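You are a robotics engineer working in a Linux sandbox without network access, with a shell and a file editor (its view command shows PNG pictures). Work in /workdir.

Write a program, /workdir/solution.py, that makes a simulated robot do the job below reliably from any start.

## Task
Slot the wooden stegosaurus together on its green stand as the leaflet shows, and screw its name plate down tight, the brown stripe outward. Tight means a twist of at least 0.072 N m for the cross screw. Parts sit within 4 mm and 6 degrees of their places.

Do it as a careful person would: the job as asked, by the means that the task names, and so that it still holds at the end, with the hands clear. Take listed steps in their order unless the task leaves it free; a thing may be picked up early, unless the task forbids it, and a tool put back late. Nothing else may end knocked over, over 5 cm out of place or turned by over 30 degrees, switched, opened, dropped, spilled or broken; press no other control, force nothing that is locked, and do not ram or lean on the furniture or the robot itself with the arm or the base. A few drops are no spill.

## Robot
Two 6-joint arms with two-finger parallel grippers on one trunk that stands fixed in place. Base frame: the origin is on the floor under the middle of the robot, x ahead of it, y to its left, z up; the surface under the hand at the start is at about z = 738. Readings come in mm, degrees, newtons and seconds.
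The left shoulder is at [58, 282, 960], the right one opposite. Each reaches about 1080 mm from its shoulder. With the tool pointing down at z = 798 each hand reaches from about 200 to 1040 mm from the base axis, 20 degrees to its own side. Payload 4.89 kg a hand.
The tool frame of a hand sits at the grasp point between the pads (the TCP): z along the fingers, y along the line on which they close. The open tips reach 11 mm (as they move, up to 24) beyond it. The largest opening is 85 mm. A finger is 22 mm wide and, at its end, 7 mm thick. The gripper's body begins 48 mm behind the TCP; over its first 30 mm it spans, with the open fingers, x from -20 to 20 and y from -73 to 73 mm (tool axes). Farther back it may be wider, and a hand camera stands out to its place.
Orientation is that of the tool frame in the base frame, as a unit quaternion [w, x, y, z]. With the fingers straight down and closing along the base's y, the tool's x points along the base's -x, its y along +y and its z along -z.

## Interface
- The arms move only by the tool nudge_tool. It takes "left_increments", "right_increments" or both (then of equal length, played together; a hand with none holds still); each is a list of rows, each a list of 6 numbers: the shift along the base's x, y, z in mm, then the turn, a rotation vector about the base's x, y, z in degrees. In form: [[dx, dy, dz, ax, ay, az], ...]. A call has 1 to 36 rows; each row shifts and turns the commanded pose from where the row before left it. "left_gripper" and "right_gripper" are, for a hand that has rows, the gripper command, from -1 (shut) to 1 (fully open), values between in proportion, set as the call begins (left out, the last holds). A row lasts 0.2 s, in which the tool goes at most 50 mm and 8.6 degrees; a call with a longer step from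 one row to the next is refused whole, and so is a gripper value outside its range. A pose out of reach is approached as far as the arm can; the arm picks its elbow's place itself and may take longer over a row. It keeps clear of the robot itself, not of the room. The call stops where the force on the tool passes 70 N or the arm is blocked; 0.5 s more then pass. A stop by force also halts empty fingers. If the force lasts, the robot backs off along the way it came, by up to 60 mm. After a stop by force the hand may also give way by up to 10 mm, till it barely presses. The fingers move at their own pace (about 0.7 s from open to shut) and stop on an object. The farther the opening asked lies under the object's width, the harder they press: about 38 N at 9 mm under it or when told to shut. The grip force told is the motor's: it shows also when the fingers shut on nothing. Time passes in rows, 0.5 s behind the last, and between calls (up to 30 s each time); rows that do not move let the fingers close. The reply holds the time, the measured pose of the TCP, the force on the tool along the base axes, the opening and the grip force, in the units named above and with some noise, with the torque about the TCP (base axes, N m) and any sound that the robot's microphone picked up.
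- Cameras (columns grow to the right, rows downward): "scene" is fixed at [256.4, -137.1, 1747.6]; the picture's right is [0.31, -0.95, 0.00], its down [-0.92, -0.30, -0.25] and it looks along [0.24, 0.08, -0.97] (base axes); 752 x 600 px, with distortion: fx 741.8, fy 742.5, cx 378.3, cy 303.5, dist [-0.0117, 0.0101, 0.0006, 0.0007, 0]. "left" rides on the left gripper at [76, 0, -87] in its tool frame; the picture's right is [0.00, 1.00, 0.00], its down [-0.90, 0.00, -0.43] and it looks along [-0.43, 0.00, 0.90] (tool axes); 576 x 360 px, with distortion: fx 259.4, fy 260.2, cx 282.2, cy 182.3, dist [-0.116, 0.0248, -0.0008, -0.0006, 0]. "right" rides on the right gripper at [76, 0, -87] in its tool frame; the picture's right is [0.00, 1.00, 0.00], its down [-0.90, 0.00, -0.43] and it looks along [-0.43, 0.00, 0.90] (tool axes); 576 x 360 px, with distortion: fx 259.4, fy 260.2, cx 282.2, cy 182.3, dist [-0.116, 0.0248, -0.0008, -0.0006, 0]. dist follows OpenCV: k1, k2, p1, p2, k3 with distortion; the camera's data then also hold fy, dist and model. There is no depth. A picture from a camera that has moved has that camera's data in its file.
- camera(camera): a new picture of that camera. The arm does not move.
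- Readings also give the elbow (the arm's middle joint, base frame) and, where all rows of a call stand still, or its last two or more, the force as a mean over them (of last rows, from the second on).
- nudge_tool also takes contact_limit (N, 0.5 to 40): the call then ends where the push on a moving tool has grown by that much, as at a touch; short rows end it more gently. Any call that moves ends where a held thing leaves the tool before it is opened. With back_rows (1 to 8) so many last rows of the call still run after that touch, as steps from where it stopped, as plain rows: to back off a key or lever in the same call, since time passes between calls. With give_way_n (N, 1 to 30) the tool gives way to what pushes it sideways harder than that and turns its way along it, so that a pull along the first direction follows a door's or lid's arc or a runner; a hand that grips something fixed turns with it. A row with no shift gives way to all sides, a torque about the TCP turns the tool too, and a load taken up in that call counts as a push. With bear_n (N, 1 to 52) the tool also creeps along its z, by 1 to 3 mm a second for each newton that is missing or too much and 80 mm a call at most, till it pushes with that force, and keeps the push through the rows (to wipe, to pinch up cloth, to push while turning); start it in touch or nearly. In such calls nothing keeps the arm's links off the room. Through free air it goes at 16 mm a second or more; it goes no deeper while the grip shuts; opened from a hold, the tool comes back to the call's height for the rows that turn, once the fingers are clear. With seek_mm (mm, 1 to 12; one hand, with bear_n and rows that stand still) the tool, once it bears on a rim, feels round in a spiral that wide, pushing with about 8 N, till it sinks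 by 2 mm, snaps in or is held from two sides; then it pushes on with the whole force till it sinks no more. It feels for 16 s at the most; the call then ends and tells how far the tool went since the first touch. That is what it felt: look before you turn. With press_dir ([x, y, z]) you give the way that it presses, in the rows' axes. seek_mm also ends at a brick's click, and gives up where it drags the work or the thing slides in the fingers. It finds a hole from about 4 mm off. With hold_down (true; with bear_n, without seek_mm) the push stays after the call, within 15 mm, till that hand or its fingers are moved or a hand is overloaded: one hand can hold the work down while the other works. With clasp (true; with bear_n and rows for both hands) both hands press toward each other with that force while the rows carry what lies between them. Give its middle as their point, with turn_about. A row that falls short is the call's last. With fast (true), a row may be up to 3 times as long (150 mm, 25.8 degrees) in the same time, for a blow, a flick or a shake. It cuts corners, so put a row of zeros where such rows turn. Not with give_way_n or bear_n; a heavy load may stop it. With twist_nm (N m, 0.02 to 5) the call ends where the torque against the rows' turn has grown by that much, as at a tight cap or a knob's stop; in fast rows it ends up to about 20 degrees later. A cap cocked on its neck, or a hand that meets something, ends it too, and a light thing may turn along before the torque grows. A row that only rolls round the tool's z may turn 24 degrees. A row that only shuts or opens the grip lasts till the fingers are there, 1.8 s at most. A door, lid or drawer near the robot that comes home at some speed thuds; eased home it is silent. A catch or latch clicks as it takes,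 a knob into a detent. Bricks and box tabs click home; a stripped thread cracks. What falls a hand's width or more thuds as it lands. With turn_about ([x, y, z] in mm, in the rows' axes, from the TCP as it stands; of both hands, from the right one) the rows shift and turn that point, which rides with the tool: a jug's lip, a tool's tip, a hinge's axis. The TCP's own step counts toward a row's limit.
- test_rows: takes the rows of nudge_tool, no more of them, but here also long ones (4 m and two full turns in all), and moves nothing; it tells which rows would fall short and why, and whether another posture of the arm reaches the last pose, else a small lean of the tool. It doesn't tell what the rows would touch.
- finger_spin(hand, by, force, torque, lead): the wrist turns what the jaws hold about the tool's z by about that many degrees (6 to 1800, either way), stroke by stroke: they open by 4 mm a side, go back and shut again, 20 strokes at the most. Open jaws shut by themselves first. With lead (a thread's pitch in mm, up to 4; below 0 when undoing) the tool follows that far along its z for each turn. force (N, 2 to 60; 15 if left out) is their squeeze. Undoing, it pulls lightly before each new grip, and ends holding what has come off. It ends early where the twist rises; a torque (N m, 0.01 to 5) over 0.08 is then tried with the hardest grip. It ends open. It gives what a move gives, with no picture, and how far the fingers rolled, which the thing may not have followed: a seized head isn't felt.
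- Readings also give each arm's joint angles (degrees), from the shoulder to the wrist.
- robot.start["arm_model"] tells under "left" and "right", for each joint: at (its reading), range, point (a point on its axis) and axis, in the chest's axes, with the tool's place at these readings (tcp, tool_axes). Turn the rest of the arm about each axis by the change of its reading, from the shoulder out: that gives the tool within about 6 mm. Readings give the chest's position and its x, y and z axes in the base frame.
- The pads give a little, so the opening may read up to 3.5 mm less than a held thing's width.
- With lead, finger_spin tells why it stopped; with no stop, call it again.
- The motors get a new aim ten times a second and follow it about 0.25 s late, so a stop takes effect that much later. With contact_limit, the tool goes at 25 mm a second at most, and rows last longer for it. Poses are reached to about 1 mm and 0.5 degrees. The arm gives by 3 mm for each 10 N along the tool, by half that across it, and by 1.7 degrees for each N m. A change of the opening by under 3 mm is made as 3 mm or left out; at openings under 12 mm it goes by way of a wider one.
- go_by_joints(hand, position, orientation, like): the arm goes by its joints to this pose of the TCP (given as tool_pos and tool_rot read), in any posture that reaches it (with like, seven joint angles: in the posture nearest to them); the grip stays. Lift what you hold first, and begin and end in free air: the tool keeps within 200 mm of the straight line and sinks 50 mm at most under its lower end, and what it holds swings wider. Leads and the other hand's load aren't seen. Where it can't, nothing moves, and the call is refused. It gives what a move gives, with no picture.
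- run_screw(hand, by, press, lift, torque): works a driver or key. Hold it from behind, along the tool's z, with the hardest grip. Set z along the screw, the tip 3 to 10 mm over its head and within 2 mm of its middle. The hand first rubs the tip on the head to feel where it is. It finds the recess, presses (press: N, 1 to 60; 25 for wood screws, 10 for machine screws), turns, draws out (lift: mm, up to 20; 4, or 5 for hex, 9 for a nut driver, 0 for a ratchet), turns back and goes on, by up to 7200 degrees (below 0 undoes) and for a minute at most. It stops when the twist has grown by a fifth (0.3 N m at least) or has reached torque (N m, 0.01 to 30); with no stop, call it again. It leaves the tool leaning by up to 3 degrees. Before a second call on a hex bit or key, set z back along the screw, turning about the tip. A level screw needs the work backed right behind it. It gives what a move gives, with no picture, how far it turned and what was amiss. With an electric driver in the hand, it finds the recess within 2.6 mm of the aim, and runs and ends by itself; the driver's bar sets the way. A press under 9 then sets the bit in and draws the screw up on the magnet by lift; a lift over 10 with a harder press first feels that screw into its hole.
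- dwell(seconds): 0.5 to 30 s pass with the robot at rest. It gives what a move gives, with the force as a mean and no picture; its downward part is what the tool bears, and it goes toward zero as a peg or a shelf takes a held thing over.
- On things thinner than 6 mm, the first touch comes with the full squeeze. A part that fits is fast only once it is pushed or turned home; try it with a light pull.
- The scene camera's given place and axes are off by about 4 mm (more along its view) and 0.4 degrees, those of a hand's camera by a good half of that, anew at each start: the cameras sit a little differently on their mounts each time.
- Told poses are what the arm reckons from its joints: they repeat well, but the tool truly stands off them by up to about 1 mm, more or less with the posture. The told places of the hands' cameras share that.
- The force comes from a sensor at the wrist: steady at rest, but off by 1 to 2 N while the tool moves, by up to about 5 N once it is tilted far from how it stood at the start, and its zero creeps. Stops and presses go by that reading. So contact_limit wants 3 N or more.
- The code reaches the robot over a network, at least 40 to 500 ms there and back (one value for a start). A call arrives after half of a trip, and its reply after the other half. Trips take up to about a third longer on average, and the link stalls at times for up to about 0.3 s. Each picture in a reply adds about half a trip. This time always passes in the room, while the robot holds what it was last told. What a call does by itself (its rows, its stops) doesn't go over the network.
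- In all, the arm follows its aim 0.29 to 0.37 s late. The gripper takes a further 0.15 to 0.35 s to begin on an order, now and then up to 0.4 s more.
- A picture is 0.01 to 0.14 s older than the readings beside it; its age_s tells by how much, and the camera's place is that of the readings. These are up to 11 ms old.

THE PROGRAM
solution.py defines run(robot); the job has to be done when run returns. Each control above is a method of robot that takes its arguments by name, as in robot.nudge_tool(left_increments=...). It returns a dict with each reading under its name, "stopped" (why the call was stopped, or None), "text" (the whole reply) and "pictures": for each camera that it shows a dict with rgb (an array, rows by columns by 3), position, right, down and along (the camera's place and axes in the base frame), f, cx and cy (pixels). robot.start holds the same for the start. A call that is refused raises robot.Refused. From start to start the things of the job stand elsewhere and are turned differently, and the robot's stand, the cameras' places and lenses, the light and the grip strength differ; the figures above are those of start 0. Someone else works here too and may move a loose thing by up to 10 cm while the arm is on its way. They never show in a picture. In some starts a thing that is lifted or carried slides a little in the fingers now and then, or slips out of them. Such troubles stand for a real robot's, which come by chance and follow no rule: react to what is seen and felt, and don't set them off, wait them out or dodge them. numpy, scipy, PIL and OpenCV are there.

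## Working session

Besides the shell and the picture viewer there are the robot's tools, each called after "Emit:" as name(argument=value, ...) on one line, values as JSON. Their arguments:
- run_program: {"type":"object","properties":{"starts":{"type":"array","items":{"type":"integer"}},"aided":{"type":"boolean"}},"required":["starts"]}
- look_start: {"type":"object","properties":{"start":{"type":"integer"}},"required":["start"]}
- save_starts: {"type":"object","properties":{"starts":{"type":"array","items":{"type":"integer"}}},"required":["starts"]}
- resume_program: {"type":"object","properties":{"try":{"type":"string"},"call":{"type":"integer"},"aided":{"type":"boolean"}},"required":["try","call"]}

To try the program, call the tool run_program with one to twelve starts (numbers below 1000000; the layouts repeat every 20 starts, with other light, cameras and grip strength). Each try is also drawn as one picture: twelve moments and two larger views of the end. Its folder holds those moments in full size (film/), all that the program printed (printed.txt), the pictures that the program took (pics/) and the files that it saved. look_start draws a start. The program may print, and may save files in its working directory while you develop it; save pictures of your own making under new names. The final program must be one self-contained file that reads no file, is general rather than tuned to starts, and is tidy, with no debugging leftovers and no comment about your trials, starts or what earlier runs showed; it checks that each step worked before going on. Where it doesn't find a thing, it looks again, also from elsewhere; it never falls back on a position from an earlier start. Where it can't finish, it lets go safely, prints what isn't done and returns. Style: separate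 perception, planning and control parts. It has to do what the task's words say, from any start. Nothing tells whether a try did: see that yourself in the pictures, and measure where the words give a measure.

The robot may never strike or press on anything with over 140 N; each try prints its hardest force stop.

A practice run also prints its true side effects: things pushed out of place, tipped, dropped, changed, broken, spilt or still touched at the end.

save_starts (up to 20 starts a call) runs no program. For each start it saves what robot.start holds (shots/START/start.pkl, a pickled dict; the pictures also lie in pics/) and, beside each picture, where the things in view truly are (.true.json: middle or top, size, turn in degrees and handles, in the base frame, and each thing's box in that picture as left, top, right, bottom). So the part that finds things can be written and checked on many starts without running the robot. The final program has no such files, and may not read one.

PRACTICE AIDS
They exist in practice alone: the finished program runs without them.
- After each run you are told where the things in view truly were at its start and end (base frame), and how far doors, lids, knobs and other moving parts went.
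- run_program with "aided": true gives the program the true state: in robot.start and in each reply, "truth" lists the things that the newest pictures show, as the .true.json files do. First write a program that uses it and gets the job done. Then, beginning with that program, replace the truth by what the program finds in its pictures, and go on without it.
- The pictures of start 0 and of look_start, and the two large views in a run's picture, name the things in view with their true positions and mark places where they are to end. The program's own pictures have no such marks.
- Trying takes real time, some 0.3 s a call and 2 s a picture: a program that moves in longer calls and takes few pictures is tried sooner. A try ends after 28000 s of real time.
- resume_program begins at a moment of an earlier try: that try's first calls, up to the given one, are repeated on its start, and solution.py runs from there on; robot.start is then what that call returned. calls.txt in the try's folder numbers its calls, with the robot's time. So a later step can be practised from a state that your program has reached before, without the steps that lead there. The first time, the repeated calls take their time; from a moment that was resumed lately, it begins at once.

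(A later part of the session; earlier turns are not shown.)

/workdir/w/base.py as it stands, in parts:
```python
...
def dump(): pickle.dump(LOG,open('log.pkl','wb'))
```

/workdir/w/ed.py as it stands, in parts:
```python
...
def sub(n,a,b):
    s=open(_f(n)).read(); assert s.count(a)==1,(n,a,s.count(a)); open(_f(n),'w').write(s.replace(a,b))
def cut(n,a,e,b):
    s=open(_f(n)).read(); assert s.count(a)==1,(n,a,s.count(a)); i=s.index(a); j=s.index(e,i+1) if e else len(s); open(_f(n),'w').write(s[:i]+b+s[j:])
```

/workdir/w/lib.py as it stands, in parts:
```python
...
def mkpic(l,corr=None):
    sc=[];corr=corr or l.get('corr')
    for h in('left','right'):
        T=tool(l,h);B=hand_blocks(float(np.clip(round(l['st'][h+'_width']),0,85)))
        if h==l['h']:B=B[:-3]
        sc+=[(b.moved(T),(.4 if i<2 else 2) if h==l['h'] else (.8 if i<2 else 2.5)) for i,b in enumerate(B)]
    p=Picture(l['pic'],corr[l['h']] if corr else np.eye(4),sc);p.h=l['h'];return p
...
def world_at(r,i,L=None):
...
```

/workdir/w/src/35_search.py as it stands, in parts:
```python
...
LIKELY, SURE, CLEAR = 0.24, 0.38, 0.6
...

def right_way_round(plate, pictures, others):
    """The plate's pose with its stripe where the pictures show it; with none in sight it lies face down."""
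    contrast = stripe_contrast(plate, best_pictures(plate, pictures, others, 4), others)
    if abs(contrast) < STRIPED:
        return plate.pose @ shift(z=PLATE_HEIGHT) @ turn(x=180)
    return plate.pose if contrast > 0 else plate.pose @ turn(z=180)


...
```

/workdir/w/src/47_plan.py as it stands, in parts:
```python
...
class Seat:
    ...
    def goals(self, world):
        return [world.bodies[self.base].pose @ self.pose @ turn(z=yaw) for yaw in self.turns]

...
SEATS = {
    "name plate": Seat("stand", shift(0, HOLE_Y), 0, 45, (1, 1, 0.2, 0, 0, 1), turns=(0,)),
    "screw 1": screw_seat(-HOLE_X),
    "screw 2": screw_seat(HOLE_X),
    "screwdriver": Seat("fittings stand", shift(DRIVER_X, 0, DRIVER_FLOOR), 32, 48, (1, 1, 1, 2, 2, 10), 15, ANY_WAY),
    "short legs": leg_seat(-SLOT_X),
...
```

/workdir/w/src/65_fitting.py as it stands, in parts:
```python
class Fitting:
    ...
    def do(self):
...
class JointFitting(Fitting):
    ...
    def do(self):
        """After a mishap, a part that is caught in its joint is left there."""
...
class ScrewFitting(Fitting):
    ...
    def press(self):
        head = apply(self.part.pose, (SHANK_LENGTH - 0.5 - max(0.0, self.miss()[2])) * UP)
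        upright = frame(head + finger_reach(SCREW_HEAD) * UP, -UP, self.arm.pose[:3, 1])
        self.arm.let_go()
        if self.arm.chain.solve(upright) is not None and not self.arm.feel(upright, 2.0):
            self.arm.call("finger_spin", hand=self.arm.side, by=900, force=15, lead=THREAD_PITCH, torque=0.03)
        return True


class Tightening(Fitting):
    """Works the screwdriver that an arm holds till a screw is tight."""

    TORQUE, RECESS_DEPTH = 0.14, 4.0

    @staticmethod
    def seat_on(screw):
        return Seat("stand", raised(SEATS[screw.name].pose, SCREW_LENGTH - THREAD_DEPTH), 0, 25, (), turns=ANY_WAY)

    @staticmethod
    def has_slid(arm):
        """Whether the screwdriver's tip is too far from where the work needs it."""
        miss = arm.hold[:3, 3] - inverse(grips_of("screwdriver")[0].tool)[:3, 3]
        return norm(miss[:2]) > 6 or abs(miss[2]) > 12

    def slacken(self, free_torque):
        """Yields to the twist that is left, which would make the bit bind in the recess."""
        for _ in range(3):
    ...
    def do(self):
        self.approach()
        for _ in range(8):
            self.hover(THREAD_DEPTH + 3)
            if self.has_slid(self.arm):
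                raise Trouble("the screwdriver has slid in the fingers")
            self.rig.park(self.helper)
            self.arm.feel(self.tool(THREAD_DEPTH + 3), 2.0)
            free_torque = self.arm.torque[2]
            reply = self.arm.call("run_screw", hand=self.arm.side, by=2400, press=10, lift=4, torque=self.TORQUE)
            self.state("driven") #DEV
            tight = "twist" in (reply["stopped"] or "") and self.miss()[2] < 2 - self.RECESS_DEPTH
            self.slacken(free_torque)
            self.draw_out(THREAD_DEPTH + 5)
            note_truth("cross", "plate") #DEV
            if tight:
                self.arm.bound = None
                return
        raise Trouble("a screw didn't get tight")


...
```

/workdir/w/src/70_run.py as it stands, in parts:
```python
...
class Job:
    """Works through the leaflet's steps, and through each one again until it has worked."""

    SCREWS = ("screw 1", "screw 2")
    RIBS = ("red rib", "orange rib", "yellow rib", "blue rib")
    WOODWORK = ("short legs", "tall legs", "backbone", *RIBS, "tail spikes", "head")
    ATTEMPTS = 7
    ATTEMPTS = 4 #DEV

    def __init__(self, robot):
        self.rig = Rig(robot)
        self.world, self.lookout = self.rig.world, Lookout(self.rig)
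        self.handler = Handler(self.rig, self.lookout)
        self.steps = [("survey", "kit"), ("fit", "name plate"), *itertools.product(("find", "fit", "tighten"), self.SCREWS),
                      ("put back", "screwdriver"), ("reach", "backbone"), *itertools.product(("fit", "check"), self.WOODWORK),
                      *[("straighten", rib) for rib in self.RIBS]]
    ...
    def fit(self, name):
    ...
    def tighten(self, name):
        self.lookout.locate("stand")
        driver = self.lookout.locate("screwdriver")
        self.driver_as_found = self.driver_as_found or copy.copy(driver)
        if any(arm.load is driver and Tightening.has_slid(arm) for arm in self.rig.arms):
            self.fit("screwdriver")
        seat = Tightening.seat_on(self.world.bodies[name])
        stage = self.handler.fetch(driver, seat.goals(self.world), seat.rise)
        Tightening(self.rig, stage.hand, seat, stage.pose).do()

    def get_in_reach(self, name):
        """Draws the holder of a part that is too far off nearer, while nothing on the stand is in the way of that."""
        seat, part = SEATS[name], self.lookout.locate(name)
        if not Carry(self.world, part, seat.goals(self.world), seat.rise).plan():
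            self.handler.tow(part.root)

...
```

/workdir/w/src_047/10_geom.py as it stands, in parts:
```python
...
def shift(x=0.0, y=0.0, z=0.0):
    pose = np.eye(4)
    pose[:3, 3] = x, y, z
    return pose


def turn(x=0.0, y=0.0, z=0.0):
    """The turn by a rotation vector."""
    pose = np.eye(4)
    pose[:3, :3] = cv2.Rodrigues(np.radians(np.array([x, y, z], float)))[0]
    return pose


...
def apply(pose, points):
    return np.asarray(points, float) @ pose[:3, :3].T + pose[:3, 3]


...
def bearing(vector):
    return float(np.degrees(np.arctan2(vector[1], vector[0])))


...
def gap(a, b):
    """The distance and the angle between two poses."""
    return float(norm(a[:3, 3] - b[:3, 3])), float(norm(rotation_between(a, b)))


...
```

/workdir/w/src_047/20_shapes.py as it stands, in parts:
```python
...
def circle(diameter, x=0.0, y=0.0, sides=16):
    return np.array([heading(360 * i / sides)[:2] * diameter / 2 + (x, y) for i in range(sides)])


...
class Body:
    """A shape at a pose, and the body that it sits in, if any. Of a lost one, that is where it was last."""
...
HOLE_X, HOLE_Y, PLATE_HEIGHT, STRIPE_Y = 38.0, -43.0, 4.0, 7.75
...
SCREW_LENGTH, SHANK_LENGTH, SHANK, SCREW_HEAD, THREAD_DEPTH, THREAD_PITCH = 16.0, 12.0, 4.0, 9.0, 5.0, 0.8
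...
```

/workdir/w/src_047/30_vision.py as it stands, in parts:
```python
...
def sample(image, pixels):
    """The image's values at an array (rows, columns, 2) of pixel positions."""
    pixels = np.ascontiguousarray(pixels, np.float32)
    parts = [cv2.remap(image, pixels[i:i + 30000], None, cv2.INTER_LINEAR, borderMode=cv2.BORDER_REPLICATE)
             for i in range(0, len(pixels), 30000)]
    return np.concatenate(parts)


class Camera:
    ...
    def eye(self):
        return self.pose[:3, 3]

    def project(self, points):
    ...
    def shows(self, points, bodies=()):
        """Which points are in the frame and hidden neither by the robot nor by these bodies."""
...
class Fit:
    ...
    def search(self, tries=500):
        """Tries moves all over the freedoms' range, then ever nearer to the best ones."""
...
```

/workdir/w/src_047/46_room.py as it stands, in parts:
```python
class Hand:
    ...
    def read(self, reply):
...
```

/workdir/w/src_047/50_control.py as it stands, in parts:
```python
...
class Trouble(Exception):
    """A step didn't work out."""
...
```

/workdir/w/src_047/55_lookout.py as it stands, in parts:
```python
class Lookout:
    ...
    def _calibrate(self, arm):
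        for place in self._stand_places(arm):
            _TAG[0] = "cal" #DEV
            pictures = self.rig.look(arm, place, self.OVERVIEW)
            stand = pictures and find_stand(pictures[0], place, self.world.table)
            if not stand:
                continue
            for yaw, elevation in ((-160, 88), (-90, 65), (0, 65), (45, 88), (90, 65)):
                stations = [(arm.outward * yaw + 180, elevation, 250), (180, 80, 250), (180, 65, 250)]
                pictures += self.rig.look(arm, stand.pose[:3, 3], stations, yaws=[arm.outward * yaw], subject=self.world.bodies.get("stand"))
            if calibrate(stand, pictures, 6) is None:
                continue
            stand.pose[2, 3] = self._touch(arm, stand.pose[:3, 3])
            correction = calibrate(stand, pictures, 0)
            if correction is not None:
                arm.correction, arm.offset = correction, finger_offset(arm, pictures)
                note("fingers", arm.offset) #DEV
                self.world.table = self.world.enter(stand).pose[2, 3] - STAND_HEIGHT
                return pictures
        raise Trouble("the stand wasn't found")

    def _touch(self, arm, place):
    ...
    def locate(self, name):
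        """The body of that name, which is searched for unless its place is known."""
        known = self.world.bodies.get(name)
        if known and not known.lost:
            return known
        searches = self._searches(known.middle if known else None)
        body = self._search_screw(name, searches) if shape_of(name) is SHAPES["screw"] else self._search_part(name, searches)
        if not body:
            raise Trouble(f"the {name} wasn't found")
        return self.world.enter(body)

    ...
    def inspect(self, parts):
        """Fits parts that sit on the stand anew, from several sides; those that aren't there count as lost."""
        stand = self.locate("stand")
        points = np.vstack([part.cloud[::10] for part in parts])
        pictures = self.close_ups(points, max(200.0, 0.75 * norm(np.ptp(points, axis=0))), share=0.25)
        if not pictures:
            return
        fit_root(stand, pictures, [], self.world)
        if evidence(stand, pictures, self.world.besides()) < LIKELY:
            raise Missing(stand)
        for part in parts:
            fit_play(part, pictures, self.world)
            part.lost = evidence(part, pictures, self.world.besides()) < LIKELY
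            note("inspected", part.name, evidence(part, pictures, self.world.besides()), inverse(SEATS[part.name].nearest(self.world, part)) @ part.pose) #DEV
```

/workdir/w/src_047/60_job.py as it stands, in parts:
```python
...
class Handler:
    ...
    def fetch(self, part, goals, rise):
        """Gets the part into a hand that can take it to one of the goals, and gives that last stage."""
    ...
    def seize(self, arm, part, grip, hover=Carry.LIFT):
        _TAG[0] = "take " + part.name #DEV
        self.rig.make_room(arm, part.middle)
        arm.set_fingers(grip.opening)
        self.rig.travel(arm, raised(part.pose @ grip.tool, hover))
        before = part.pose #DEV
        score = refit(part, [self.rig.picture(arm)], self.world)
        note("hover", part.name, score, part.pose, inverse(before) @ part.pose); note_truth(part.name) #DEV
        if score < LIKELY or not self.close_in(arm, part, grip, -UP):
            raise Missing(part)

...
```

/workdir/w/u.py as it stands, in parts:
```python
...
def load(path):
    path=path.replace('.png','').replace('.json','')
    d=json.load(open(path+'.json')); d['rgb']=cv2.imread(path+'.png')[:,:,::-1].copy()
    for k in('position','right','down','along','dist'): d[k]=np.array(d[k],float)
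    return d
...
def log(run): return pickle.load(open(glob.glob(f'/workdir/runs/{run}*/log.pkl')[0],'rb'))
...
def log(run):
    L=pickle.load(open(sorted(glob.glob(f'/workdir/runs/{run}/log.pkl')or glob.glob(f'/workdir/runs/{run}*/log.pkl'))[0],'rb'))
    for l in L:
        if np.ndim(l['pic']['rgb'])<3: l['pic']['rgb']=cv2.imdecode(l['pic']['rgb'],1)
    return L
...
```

```bash
cd /workdir/w; cat > t53.py <<'EOF'
from lib import *
import re
A=[];B=[];C=[]
for d in sorted(glob.glob('/workdir/runs/04[02457]*')):
    r=d.split('/')[-1]
    try: O=open(d+'/out.txt').read();L=log(r)
    except Exception: continue
    for pat,xs,R in (('name plate',(-38,38),A),('screw 1',(-38,),B),('screw 2',(38,),B),('screw 1',(38,),A)):
        m=re.search(r' p(\d+) seated %s (\S+)'%pat,O)
        if not m or int(m[1])>=len(L): continue
        i=int(m[1])-1;w=world_at(r,i+1,L);p=mkpic(L[i]);pl=w.bodies['name plate']
        for x in xs:
            c=apply(pl.pose,(x,0,4))
            if not p.shows(c+circle(12,sides=8)@np.eye(3)[:2]).all(): continue
            u,v=np.meshgrid(*[np.arange(-12,12.1,0.3)]*2)
            R.append(sample(p.rgb,p.project(apply(shift(*c)@turn(z=bearing(p.eye-c)-90),np.dstack([u,v,0*u])))))
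pickle.dump((A,B),open('holes.pkl','wb'));print(len(A),len(B))
T=A[:39]+B[:52];T+=[0*T[0]]*(-len(T)%13)
cv2.imwrite('a.png',np.vstack([np.hstack(T[i:i+13]) for i in range(0,len(T),13)])[:,:,::-1].clip(0,255).astype('uint8'))
EOF
python t53.py
```

```text
72 53
```

View /workdir/w/a.png

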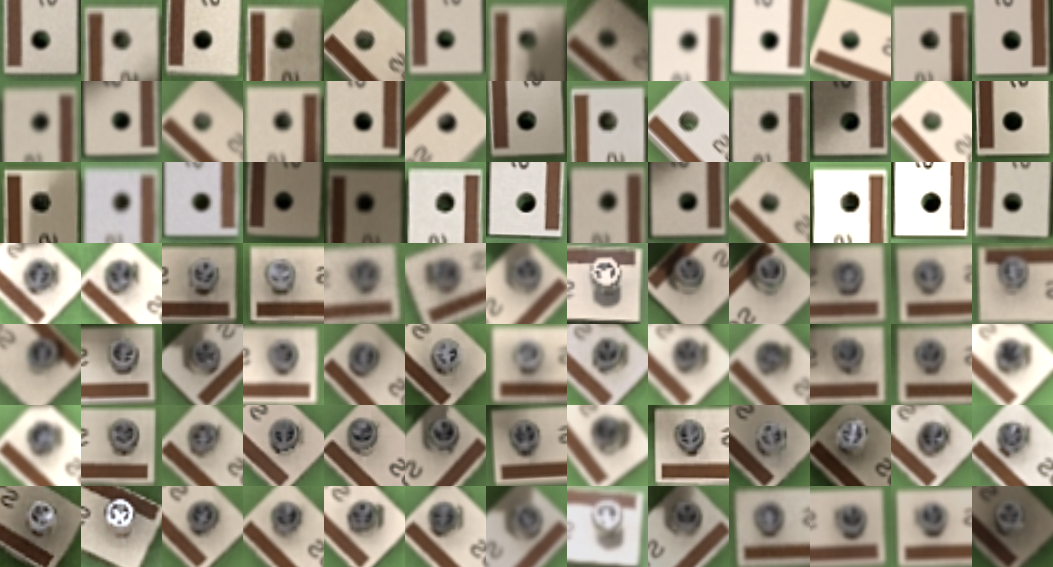

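```bash
cd /workdir/w; cat > t54.py <<'EOF'
from lib import *
A,B=pickle.load(open('holes.pkl','rb'))
for R,q in ((8.6,15),(9,10),(8,20)):
  for S in (A,B):
    o=[]
    for im in S:
        ring,core=(sample(im[:,:,0].copy(),(40+circle(d,sides=16)/0.3)[None])[0]+5 for d in (R,2.4))
        o.append(np.log(np.percentile(ring,q)/core.mean()))
    o=np.sort(o).round(2);print(R,q,o[:6],o[-6:])
EOF
python t54.py; grep -n "^def circle" -A4 src/20*
```

```text
8.6 15 [0.84 0.95 0.98 1.   1.04 1.04] [2.66 2.75 2.77 2.84 2.88 2.98]
8.6 15 [-0.57 -0.36 -0.35 -0.34 -0.34 -0.32] [-0.    0.01  0.02  0.03  0.05  0.06]
9 10 [0.8  0.93 0.97 1.01 1.03 1.04] [2.66 2.74 2.76 2.83 2.88 2.97]
9 10 [-0.57 -0.47 -0.41 -0.4  -0.39 -0.38] [-0.04 -0.04 -0.03 -0.02 -0.    0.04]
8 20 [0.88 0.94 0.98 0.99 1.02 1.06] [2.68 2.75 2.76 2.86 2.89 2.98]
8 20 [-0.54 -0.36 -0.33 -0.3  -0.27 -0.27] [0.01 0.03 0.04 0.05 0.08 0.14]
37:def circle(diameter, x=0.0, y=0.0, sides=16):
38-    return np.array([heading(360 * i / sides)[:2] * diameter / 2 + (x, y) for i in range(sides)])
39-
40-
41-def mirrored(half):
```

```bash
cd /workdir/w; python - <<'EOF'
from ed import *
sub('35','''def right_way_round(''','''def is_filled(name, plate, pictures):
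    """Whether the pictures show the plate's hole for this screw, and not as a dark dot in a bright ring."""
    along = SEATS[name].pose[0, 3]
    lines = [apply(plate.pose, [(x, y, PLATE_HEIGHT) for x, y in circle(diameter, along)]) for diameter in (8.6, 2.4)]
    contrasts = []
    for picture in (picture for picture in pictures if picture.shows(lines[0]).all()):
        ring, core = (sample(picture.rgb, picture.project(line)[None])[0, :, 0] + 5 for line in lines)
        contrasts.append(np.log(np.percentile(ring, 15) / core.mean()))
    return bool(contrasts) and np.median(contrasts) < 0.4


def right_way_round(''')
sub('65','''lead=THREAD_PITCH, torque=0.03)
        return True
''','''lead=THREAD_PITCH, torque=0.03)
        return True

    def shows_in(self, pictures):
        return is_filled(self.part.name, self.mates[0], pictures)
''')
sub('65','''    TORQUE, RECESS_DEPTH = 0.14, 4.0

''','''    TORQUE, RECESS_DEPTH = 0.14, 4.0

    def __init__(self, rig, arm, screw, goal):
        super().__init__(rig, arm, self.seat_on(screw), goal)
        self.screw = screw

''')
sub('65','''        raise Trouble("a screw didn't get tight")''','''        self.screw.lost = True
        raise Trouble(f"the {self.screw.name} didn't get tight")''')
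cut('70','''        self.lookout.locate("stand")
        driver =''','''    def get_in_reach''','''        self.lookout.locate("stand")
        screw, driver = self.world.bodies[name], self.lookout.locate("screwdriver")
        self.driver_as_found = self.driver_as_found or copy.copy(driver)
        if screw.lost or not screw.base or any(arm.load is driver and Tightening.has_slid(arm) for arm in self.rig.arms):
            self.fit("screwdriver")
            self.fit(name)
        seat = Tightening.seat_on(screw)
        stage = self.handler.fetch(driver, seat.goals(self.world), seat.rise)
        Tightening(self.rig, stage.hand, screw, stage.pose).do()

''')
sub('55','''        known = self.world.bodies.get(name)
        fresh = ''','''        known, plate, home = self.world.bodies.get(name), self.world.bodies.get("name plate"), SEATS[name].goals(self.world)[0]
        if known and plate and gap(known.pose, home)[0] < 30 and is_filled(name, plate, self.inspect([plate])) and not plate.lost:
            return Body(name, known.shape, home)
        fresh = ''')
sub('55','''        """Fits parts that sit on the stand anew, from several sides; those that aren't there count as lost."""''','''        """Fits parts that sit on the stand anew, and gives the pictures; those that aren't there count as lost."""''')
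sub('55','''        if not pictures:
            return
''','''        if not pictures:
            return []
''')
s=open('src/55_lookout.py').read().rstrip('\n')+'\n        return pictures\n';open('src/55_lookout.py','w').write(s)
sub('60','if score < LIKELY or not self.close_in','if score < 0.7 * LIKELY or not self.close_in')
sub('70','    ATTEMPTS = 7\n    ATTEMPTS = 4 #DEV','    ATTEMPTS = 10\n    ATTEMPTS = 6 #DEV')
EOF
./build.sh dev; rm -rf src_048; cp -r src src_048; tail -5 src/55*
```

```text
3117 ../solution.py
        for part in parts:
            fit_play(part, pictures, self.world)
            part.lost = evidence(part, pictures, self.world.besides()) < LIKELY
            note("inspected", part.name, evidence(part, pictures, self.world.besides()), inverse(SEATS[part.name].nearest(self.world, part)) @ part.pose) #DEV
        return pictures
```

Emit:
run_program(starts=[83,86,88,90,91,92], aided=true)

```text
start 83: the program ran to its end; ended at 1719 s after 620 calls; force stops 0; side effects: none; picture: runs/048_start83/film.png
truly, at the start (base frame, mm): dinosaur stand middle [773.0, -34.0, 743.0], turned -80.0 degrees; short leg frame middle [730.0, -266.0, 781.0], turned 39.0 degrees; tall leg frame middle [819.0, 213.0, 790.0], turned -20.0 degrees; red rib middle [732.0, 244.0, 778.0], turned -20.0 degrees; orange rib middle [694.0, -295.0, 788.0], turned 39.0 degrees; yellow rib middle [775.0, 229.0, 784.0], turned -20.0 degrees; blue rib middle [689.0, 260.0, 771.0], turned -20.0 degrees; tail spike piece middle [658.0, -324.0, 763.0], turned 39.0 degrees; dinosaur backbone middle [916.0, 21.0, 787.0], turned -81.0 degrees; dinosaur head middle [766.0, 126.0, 747.0], turned -170.0 degrees; name plate middle [622.0, 58.0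, 757.0], turned -88.0 degrees; cross screw middle [681.0, -113.0, 739.0], turned 151.0 degrees; cross screw middle [849.0, -272.0, 739.0], turned 171.0 degrees; white two-by-three brick middle [733.0, 443.0, 747.0], turned -88.0 degrees; red round brick middle [817.0, 409.0, 747.0], turned 92.0 degrees; pink two-by-three brick middle [662.0, 514.0, 747.0], turned -87.0 degrees
truly, at the end (base frame, mm): dinosaur stand middle [762.0, -43.0, 743.0], turned -83.0 degrees; short leg frame middle [773.0, 23.0, 781.0], turned 97.0 degrees; tall leg frame middle [789.0, -104.0, 790.0], turned -83.0 degrees; red rib middle [777.0, -8.0, 841.0], turned -83.0 degrees; orange rib middle [781.0, -40.0, 848.0], turned 98.0 degrees; yellow rib middle [785.0, -72.0, 849.0], turned -83.0 degrees; blue rib middle [793.0, -135.0, 833.0], turned -83.0 degrees; tail spike piece middle [798.0, -169.0, 829.0], turned 97.0 degrees; dinosaur backbone middle [782.0, -53.0, 823.0], turned -83.0 degrees; dinosaur head middle [763.0, 98.0, 824.0], turned -83.0 degrees; name plate middle [720.0, -49.0, 753.0], turned -82.0 degrees; cross screw middle [714.0, -11.0, 751.0], turned -46.0 degrees; cross screw middle [724.0, -86.0, 751.0], turned -53.0 degrees; pink two-by-three brick middle [662.0, 514.0, 747.0], turned -87.0 degrees; white two-by-three brick middle [733.0, 443.0, 747.0], turned -88.0 degrees
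All done.

start 86: the program ran to its end; ended at 1767 s after 604 calls; force stops 0; side effects: none; picture: runs/048_start86/film.png
truly, at the start (base frame, mm): dinosaur stand middle [439.0, -73.0, 753.0], turned -86.0 degrees; short leg frame middle [509.0, -323.0, 791.0], turned 6.0 degrees; tall leg frame middle [550.0, 232.0, 799.0], turned 12.0 degrees; red rib middle [461.0, 212.0, 788.0], turned 12.0 degrees; orange rib middle [463.0, -327.0, 798.0], turned 6.0 degrees; yellow rib middle [506.0, 222.0, 793.0], turned 12.0 degrees; blue rib middle [416.0, 202.0, 781.0], turned 12.0 degrees; tail spike piece middle [417.0, -332.0, 773.0], turned 6.0 degrees; dinosaur backbone middle [560.0, -40.0, 797.0], turned -90.0 degrees; dinosaur head middle [408.0, 76.0, 756.0], turned -47.0 degrees; name plate middle [308.0, -11.0, 767.0], turned -92.0 degrees; cross screw middle [467.0, -234.0, 748.0], turned 23.0 degrees; cross screw middle [536.0, -257.0, 749.0], turned 137.0 degrees; backbone rest middle [560.0, -26.0, 775.0], turned -90.0 degrees; stegosaurus leaflet middle [737.0, -47.0, 878.0], turned -90.0 degrees; slotted stand middle [463.0, -327.0, 752.0], turned -84.0 degrees
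truly, at the end (base frame, mm): dinosaur stand middle [434.0, -83.0, 753.0], turned -85.0 degrees; short leg frame middle [448.0, -17.0, 791.0], turned -85.0 degrees; tall leg frame middle [458.0, -145.0, 799.0], turned 94.0 degrees; red rib middle [450.0, -49.0, 851.0], turned -85.0 degrees; orange rib middle [453.0, -81.0, 858.0], turned 95.0 degrees; yellow rib middle [455.0, -113.0, 859.0], turned -85.0 degrees; blue rib middle [461.0, -176.0, 843.0], turned -85.0 degrees; tail spike piece middle [463.0, -210.0, 839.0], turned 96.0 degrees; dinosaur backbone middle [454.0, -94.0, 833.0], turned -85.0 degrees; dinosaur head middle [442.0, 58.0, 834.0], turned -85.0 degrees; name plate middle [391.0, -86.0, 763.0], turned -85.0 degrees; cross screw middle [394.0, -124.0, 761.0], turned 138.0 degrees; cross screw middle [388.0, -48.0, 761.0], turned 40.0 degrees; white two-by-three brick middle [427.0, 438.0, 757.0], turned -90.0 degrees; corrugated card middle [450.0, -539.0, 759.0], turned -88.0 degrees; purple two-by-two brick middle [506.0, 464.0, 757.0], turned -86.0 degrees
All done.

start 88: the program ran to its end; ended at 1610 s after 570 calls; force stops 0; side effects: none; picture: runs/048_start88/film.png
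truly, at the start (base frame, mm): dinosaur stand middle [693.0, -99.0, 749.0], turned 59.0 degrees; short leg frame middle [611.0, -370.0, 787.0], turned -48.0 degrees; tall leg frame middle [799.0, 31.0, 795.0], turned -56.0 degrees; red rib middle [748.0, 107.0, 784.0], turned -56.0 degrees; orange rib middle [580.0, -335.0, 794.0], turned -48.0 degrees; yellow rib middle [774.0, 69.0, 789.0], turned -56.0 degrees; blue rib middle [723.0, 146.0, 777.0], turned -56.0 degrees; tail spike piece middle [550.0, -301.0, 769.0], turned -48.0 degrees; dinosaur backbone middle [766.0, -251.0, 793.0], turned -130.0 degrees; dinosaur head middle [926.0, -43.0, 752.0], turned 67.0 degrees; name plate middle [579.0, -26.0, 763.0], turned -122.0 degrees; cross screw middle [639.0, -233.0, 744.0], turned -167.0 degrees; cross screw middle [637.0, 115.0, 744.0], turned -98.0 degrees; backbone rest middle [775.0, -241.0, 771.0], turned -130.0 degrees; slotted stand middle [580.0, -335.0, 748.0], turned -138.0 degrees; stubby screwdriver middle [471.0, -198.0, 793.0], turned 54.0 degrees
truly, at the end (base frame, mm): dinosaur stand middle [682.0, -101.0, 749.0], turned 58.0 degrees; short leg frame middle [632.0, -145.0, 786.0], turned -122.0 degrees; tall leg frame middle [700.0, -37.0, 795.0], turned -122.0 degrees; red rib middle [649.0, -118.0, 846.0], turned -122.0 degrees; orange rib middle [667.0, -91.0, 854.0], turned -122.0 degrees; yellow rib middle [684.0, -64.0, 854.0], turned -122.0 degrees; blue rib middle [718.0, -10.0, 839.0], turned -123.0 degrees; tail spike piece middle [736.0, 19.0, 835.0], turned -123.0 degrees; dinosaur backbone middle [673.0, -79.0, 829.0], turned 58.0 degrees; dinosaur head middle [592.0, -209.0, 829.0], turned 58.0 degrees; name plate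 middle [719.0, -125.0, 759.0], turned 58.0 degrees; cross screw middle [739.0, -92.0, 757.0], turned -48.0 degrees; cross screw middle [698.0, -156.0, 757.0], turned -8.0 degrees; corrugated card middle [398.0, -533.0, 755.0], turned -121.0 degrees; daisy blotter middle [475.0, -579.0, 754.0], turned -121.0 degrees; drying rest middle [475.0, -579.0, 747.0], turned -121.0 degrees
All done.

start 90: the program ran to its end; ended at 1592 s after 610 calls; force stops 0; side effects: none; picture: runs/048_start90/film.png
truly, at the start (base frame, mm): dinosaur stand middle [696.0, -62.0, 742.0], turned 90.0 degrees; short leg frame middle [655.0, -352.0, 780.0], turned -30.0 degrees; tall leg frame middle [775.0, 162.0, 788.0], turned 2.0 degrees; red rib middle [683.0, 158.0, 777.0], turned 2.0 degrees; orange rib middle [615.0, -329.0, 787.0], turned -30.0 degrees; yellow rib middle [729.0, 160.0, 782.0], turned 2.0 degrees; blue rib middle [637.0, 156.0, 770.0], turned 2.0 degrees; tail spike piece middle [575.0, -307.0, 762.0], turned -30.0 degrees; dinosaur backbone middle [833.0, -30.0, 786.0], turned -84.0 degrees; dinosaur head middle [664.0, 247.0, 745.0], turned 77.0 degrees; name plate middle [580.0, -7.0, 756.0], turned -99.0 degrees; cross screw middle [595.0, 89.0, 737.0], turned 165.0 degrees; cross screw middle [771.0, -280.0, 738.0], turned 152.0 degrees; stubby screwdriver middle [546.0, -208.0, 786.0], turned 77.0 degrees; slotted stand middle [615.0, -329.0, 741.0], turned -120.0 degrees; fittings stand middle [564.0, -102.0, 752.0], turned -99.0 degrees
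truly, at the end (base frame, mm): dinosaur stand middle [689.0, -59.0, 742.0], turned 87.0 degrees; short leg frame middle [667.0, -122.0, 780.0], turned -93.0 degrees; tall leg frame middle [673.0, 6.0, 788.0], turned 87.0 degrees; red rib middle [668.0, -90.0, 840.0], turned 88.0 degrees; orange rib middle [670.0, -58.0, 847.0], turned -93.0 degrees; yellow rib middle [672.0, -26.0, 847.0], turned 88.0 degrees; blue rib middle [675.0, 37.0, 832.0], turned 87.0 degrees; tail spike piece middle [675.0, 72.0, 828.0], turned 87.0 degrees; dinosaur backbone middle [670.0, -45.0, 822.0], turned 87.0 degrees; dinosaur head middle [663.0, -198.0, 823.0], turned 87.0 degrees; name plate middle [732.0, -61.0, 752.0], turned 88.0 degrees; cross screw middle [730.0, -99.0, 750.0], turned -23.0 degrees; cross screw middle [734.0, -23.0, 750.0], turned -56.0 degrees; pink two-by-three brick middle [592.0, 482.0, 746.0], turned -88.0 degrees; stubby screwdriver middle [546.0, -208.0, 786.0], turned 87.0 degrees; yellow two-by-three building plate middle [659.0, 489.0, 739.0], turned -87.0 degrees
All done.

start 91: the program ran to its end; ended at 1900 s after 744 calls; force stops 0; side effects: none; picture: runs/048_start91/film.png
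truly, at the start (base frame, mm): dinosaur stand middle [545.0, 57.0, 757.0], turned -92.0 degrees; short leg frame middle [631.0, -206.0, 795.0], turned -13.0 degrees; tall leg frame middle [625.0, 280.0, 803.0], turned 14.0 degrees; red rib middle [536.0, 258.0, 792.0], turned 14.0 degrees; orange rib middle [586.0, -195.0, 802.0], turned -13.0 degrees; yellow rib middle [581.0, 269.0, 797.0], turned 14.0 degrees; blue rib middle [491.0, 247.0, 785.0], turned 14.0 degrees; tail spike piece middle [541.0, -185.0, 777.0], turned -13.0 degrees; dinosaur backbone middle [681.0, -52.0, 801.0], turned -85.0 degrees; dinosaur head middle [427.0, 202.0, 760.0], turned 106.0 degrees; name plate middle [418.0, -53.0, 771.0], turned -83.0 degrees; cross screw middle [693.0, 152.0, 752.0], turned 131.0 degrees; cross screw middle [356.0, 1.0, 752.0], turned -169.0 degrees; red round brick middle [586.0, 449.0, 760.0], turned 90.0 degrees; purple two-by-two brick middle [582.0, 511.0, 760.0], turned -86.0 degrees; white two-by-three brick middle [503.0, 485.0, 760.0], turned -89.0 degrees
truly, at the end (base frame, mm): dinosaur stand middle [538.0, 50.0, 757.0], turned -91.0 degrees; short leg frame middle [558.0, 114.0, 795.0], turned -91.0 degrees; tall leg frame middle [555.0, -14.0, 803.0], turned 88.0 degrees; red rib middle [558.0, 81.0, 855.0], turned 88.0 degrees; orange rib middle [570.0, -258.0, 778.0], turned -13.0 degrees; yellow rib middle [581.0, 269.0, 797.0], turned 14.0 degrees; blue rib middle [491.0, 247.0, 785.0], turned 14.0 degrees; tail spike piece middle [541.0, -185.0, 777.0], turned -13.0 degrees; dinosaur backbone middle [557.0, 36.0, 837.0], turned -92.0 degrees; dinosaur head middle [427.0, 202.0, 760.0], turned 106.0 degrees; name plate middle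 [495.0, 51.0, 767.0], turned -91.0 degrees; cross screw middle [494.0, 13.0, 765.0], turned 33.0 degrees; cross screw middle [496.0, 89.0, 765.0], turned -5.0 degrees; white two-by-three brick middle [503.0, 485.0, 760.0], turned -89.0 degrees; pink two-by-three brick middle [434.0, 558.0, 760.0], turned -88.0 degrees; corrugated card middle [528.0, -492.0, 763.0], turned -88.0 degrees
Couldn't fit the orange rib: the orange rib wasn't found.
Not done: fit orange rib

start 92: the program ran to its end; ended at 1669 s after 575 calls; force stops 0; side effects: none; picture: runs/048_start92/film.png
truly, at the start (base frame, mm): dinosaur stand middle [720.0, 34.0, 738.0], turned -88.0 degrees; short leg frame middle [805.0, -225.0, 776.0], turned 1.0 degrees; tall leg frame middle [860.0, 289.0, 785.0], turned -5.0 degrees; red rib middle [768.0, 297.0, 773.0], turned -5.0 degrees; orange rib middle [759.0, -226.0, 783.0], turned 1.0 degrees; yellow rib middle [814.0, 293.0, 779.0], turned -5.0 degrees; blue rib middle [722.0, 301.0, 766.0], turned -5.0 degrees; tail spike piece middle [713.0, -227.0, 758.0], turned 1.0 degrees; dinosaur backbone middle [873.0, 8.0, 782.0], turned -97.0 degrees; dinosaur head middle [724.0, 183.0, 742.0], turned 105.0 degrees; name plate middle [585.0, 41.0, 752.0], turned -101.0 degrees; cross screw middle [700.0, -110.0, 734.0], turned 58.0 degrees; cross screw middle [602.0, -278.0, 734.0], turned -165.0 degrees; stubby screwdriver middle [545.0, -159.0, 782.0], turned 75.0 degrees; white two-by-three brick middle [732.0, 520.0, 742.0], turned -95.0 degrees; fittings stand middle [566.0, -53.0, 748.0], turned -101.0 degrees
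truly, at the end (base frame, mm): dinosaur stand middle [709.0, 22.0, 738.0], turned -91.0 degrees; short leg frame middle [728.0, 86.0, 776.0], turned -90.0 degrees; tall leg frame middle [727.0, -42.0, 785.0], turned -91.0 degrees; red rib middle [728.0, 55.0, 836.0], turned -90.0 degrees; orange rib middle [728.0, 23.0, 843.0], turned -90.0 degrees; yellow rib middle [727.0, -9.0, 844.0], turned -91.0 degrees; blue rib middle [727.0, -73.0, 828.0], turned -90.0 degrees; tail spike piece middle [726.0, -107.0, 824.0], turned -90.0 degrees; dinosaur backbone middle [727.0, 9.0, 818.0], turned -91.0 degrees; dinosaur head middle [729.0, 162.0, 819.0], turned -90.0 degrees; name plate middle [666.0, 22.0, 748.0], turned -90.0 degrees; cross screw middle [666.0, 60.0, 746.0], turned 1.0 degrees; cross screw middle [665.0, -16.0, 746.0], turned -89.0 degrees; corrugated card middle [660.0, -455.0, 744.0], turned -94.0 degrees; pink two-by-three brick middle [671.0, 599.0, 742.0], turned -94.0 degrees; stubby screwdriver middle [545.0, -158.0, 782.0], turned 92.0 degrees
All done.
```

```bash
cd /workdir/w; ls ../runs | tail -20; wc -l src/*.py
```

```text
045_start77
045_start78
045_start79
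045_start89
046_start107
046_start66
046_start73
046_start78
047_start80
047_start81
047_start83
047_start84
047_start85
047_start89
048_start83
048_start86
048_start88
048_start90
048_start91
048_start92
    16 src/00_head.py
   100 src/10_geom.py
   376 src/20_shapes.py
   274 src/30_vision.py
   482 src/35_search.py
    65 src/45_chain.py
   218 src/46_room.py
   339 src/47_plan.py
   231 src/50_control.py
   189 src/55_lookout.py
   159 src/60_job.py
   475 src/65_fitting.py
   130 src/70_run.py
  3054 total
```

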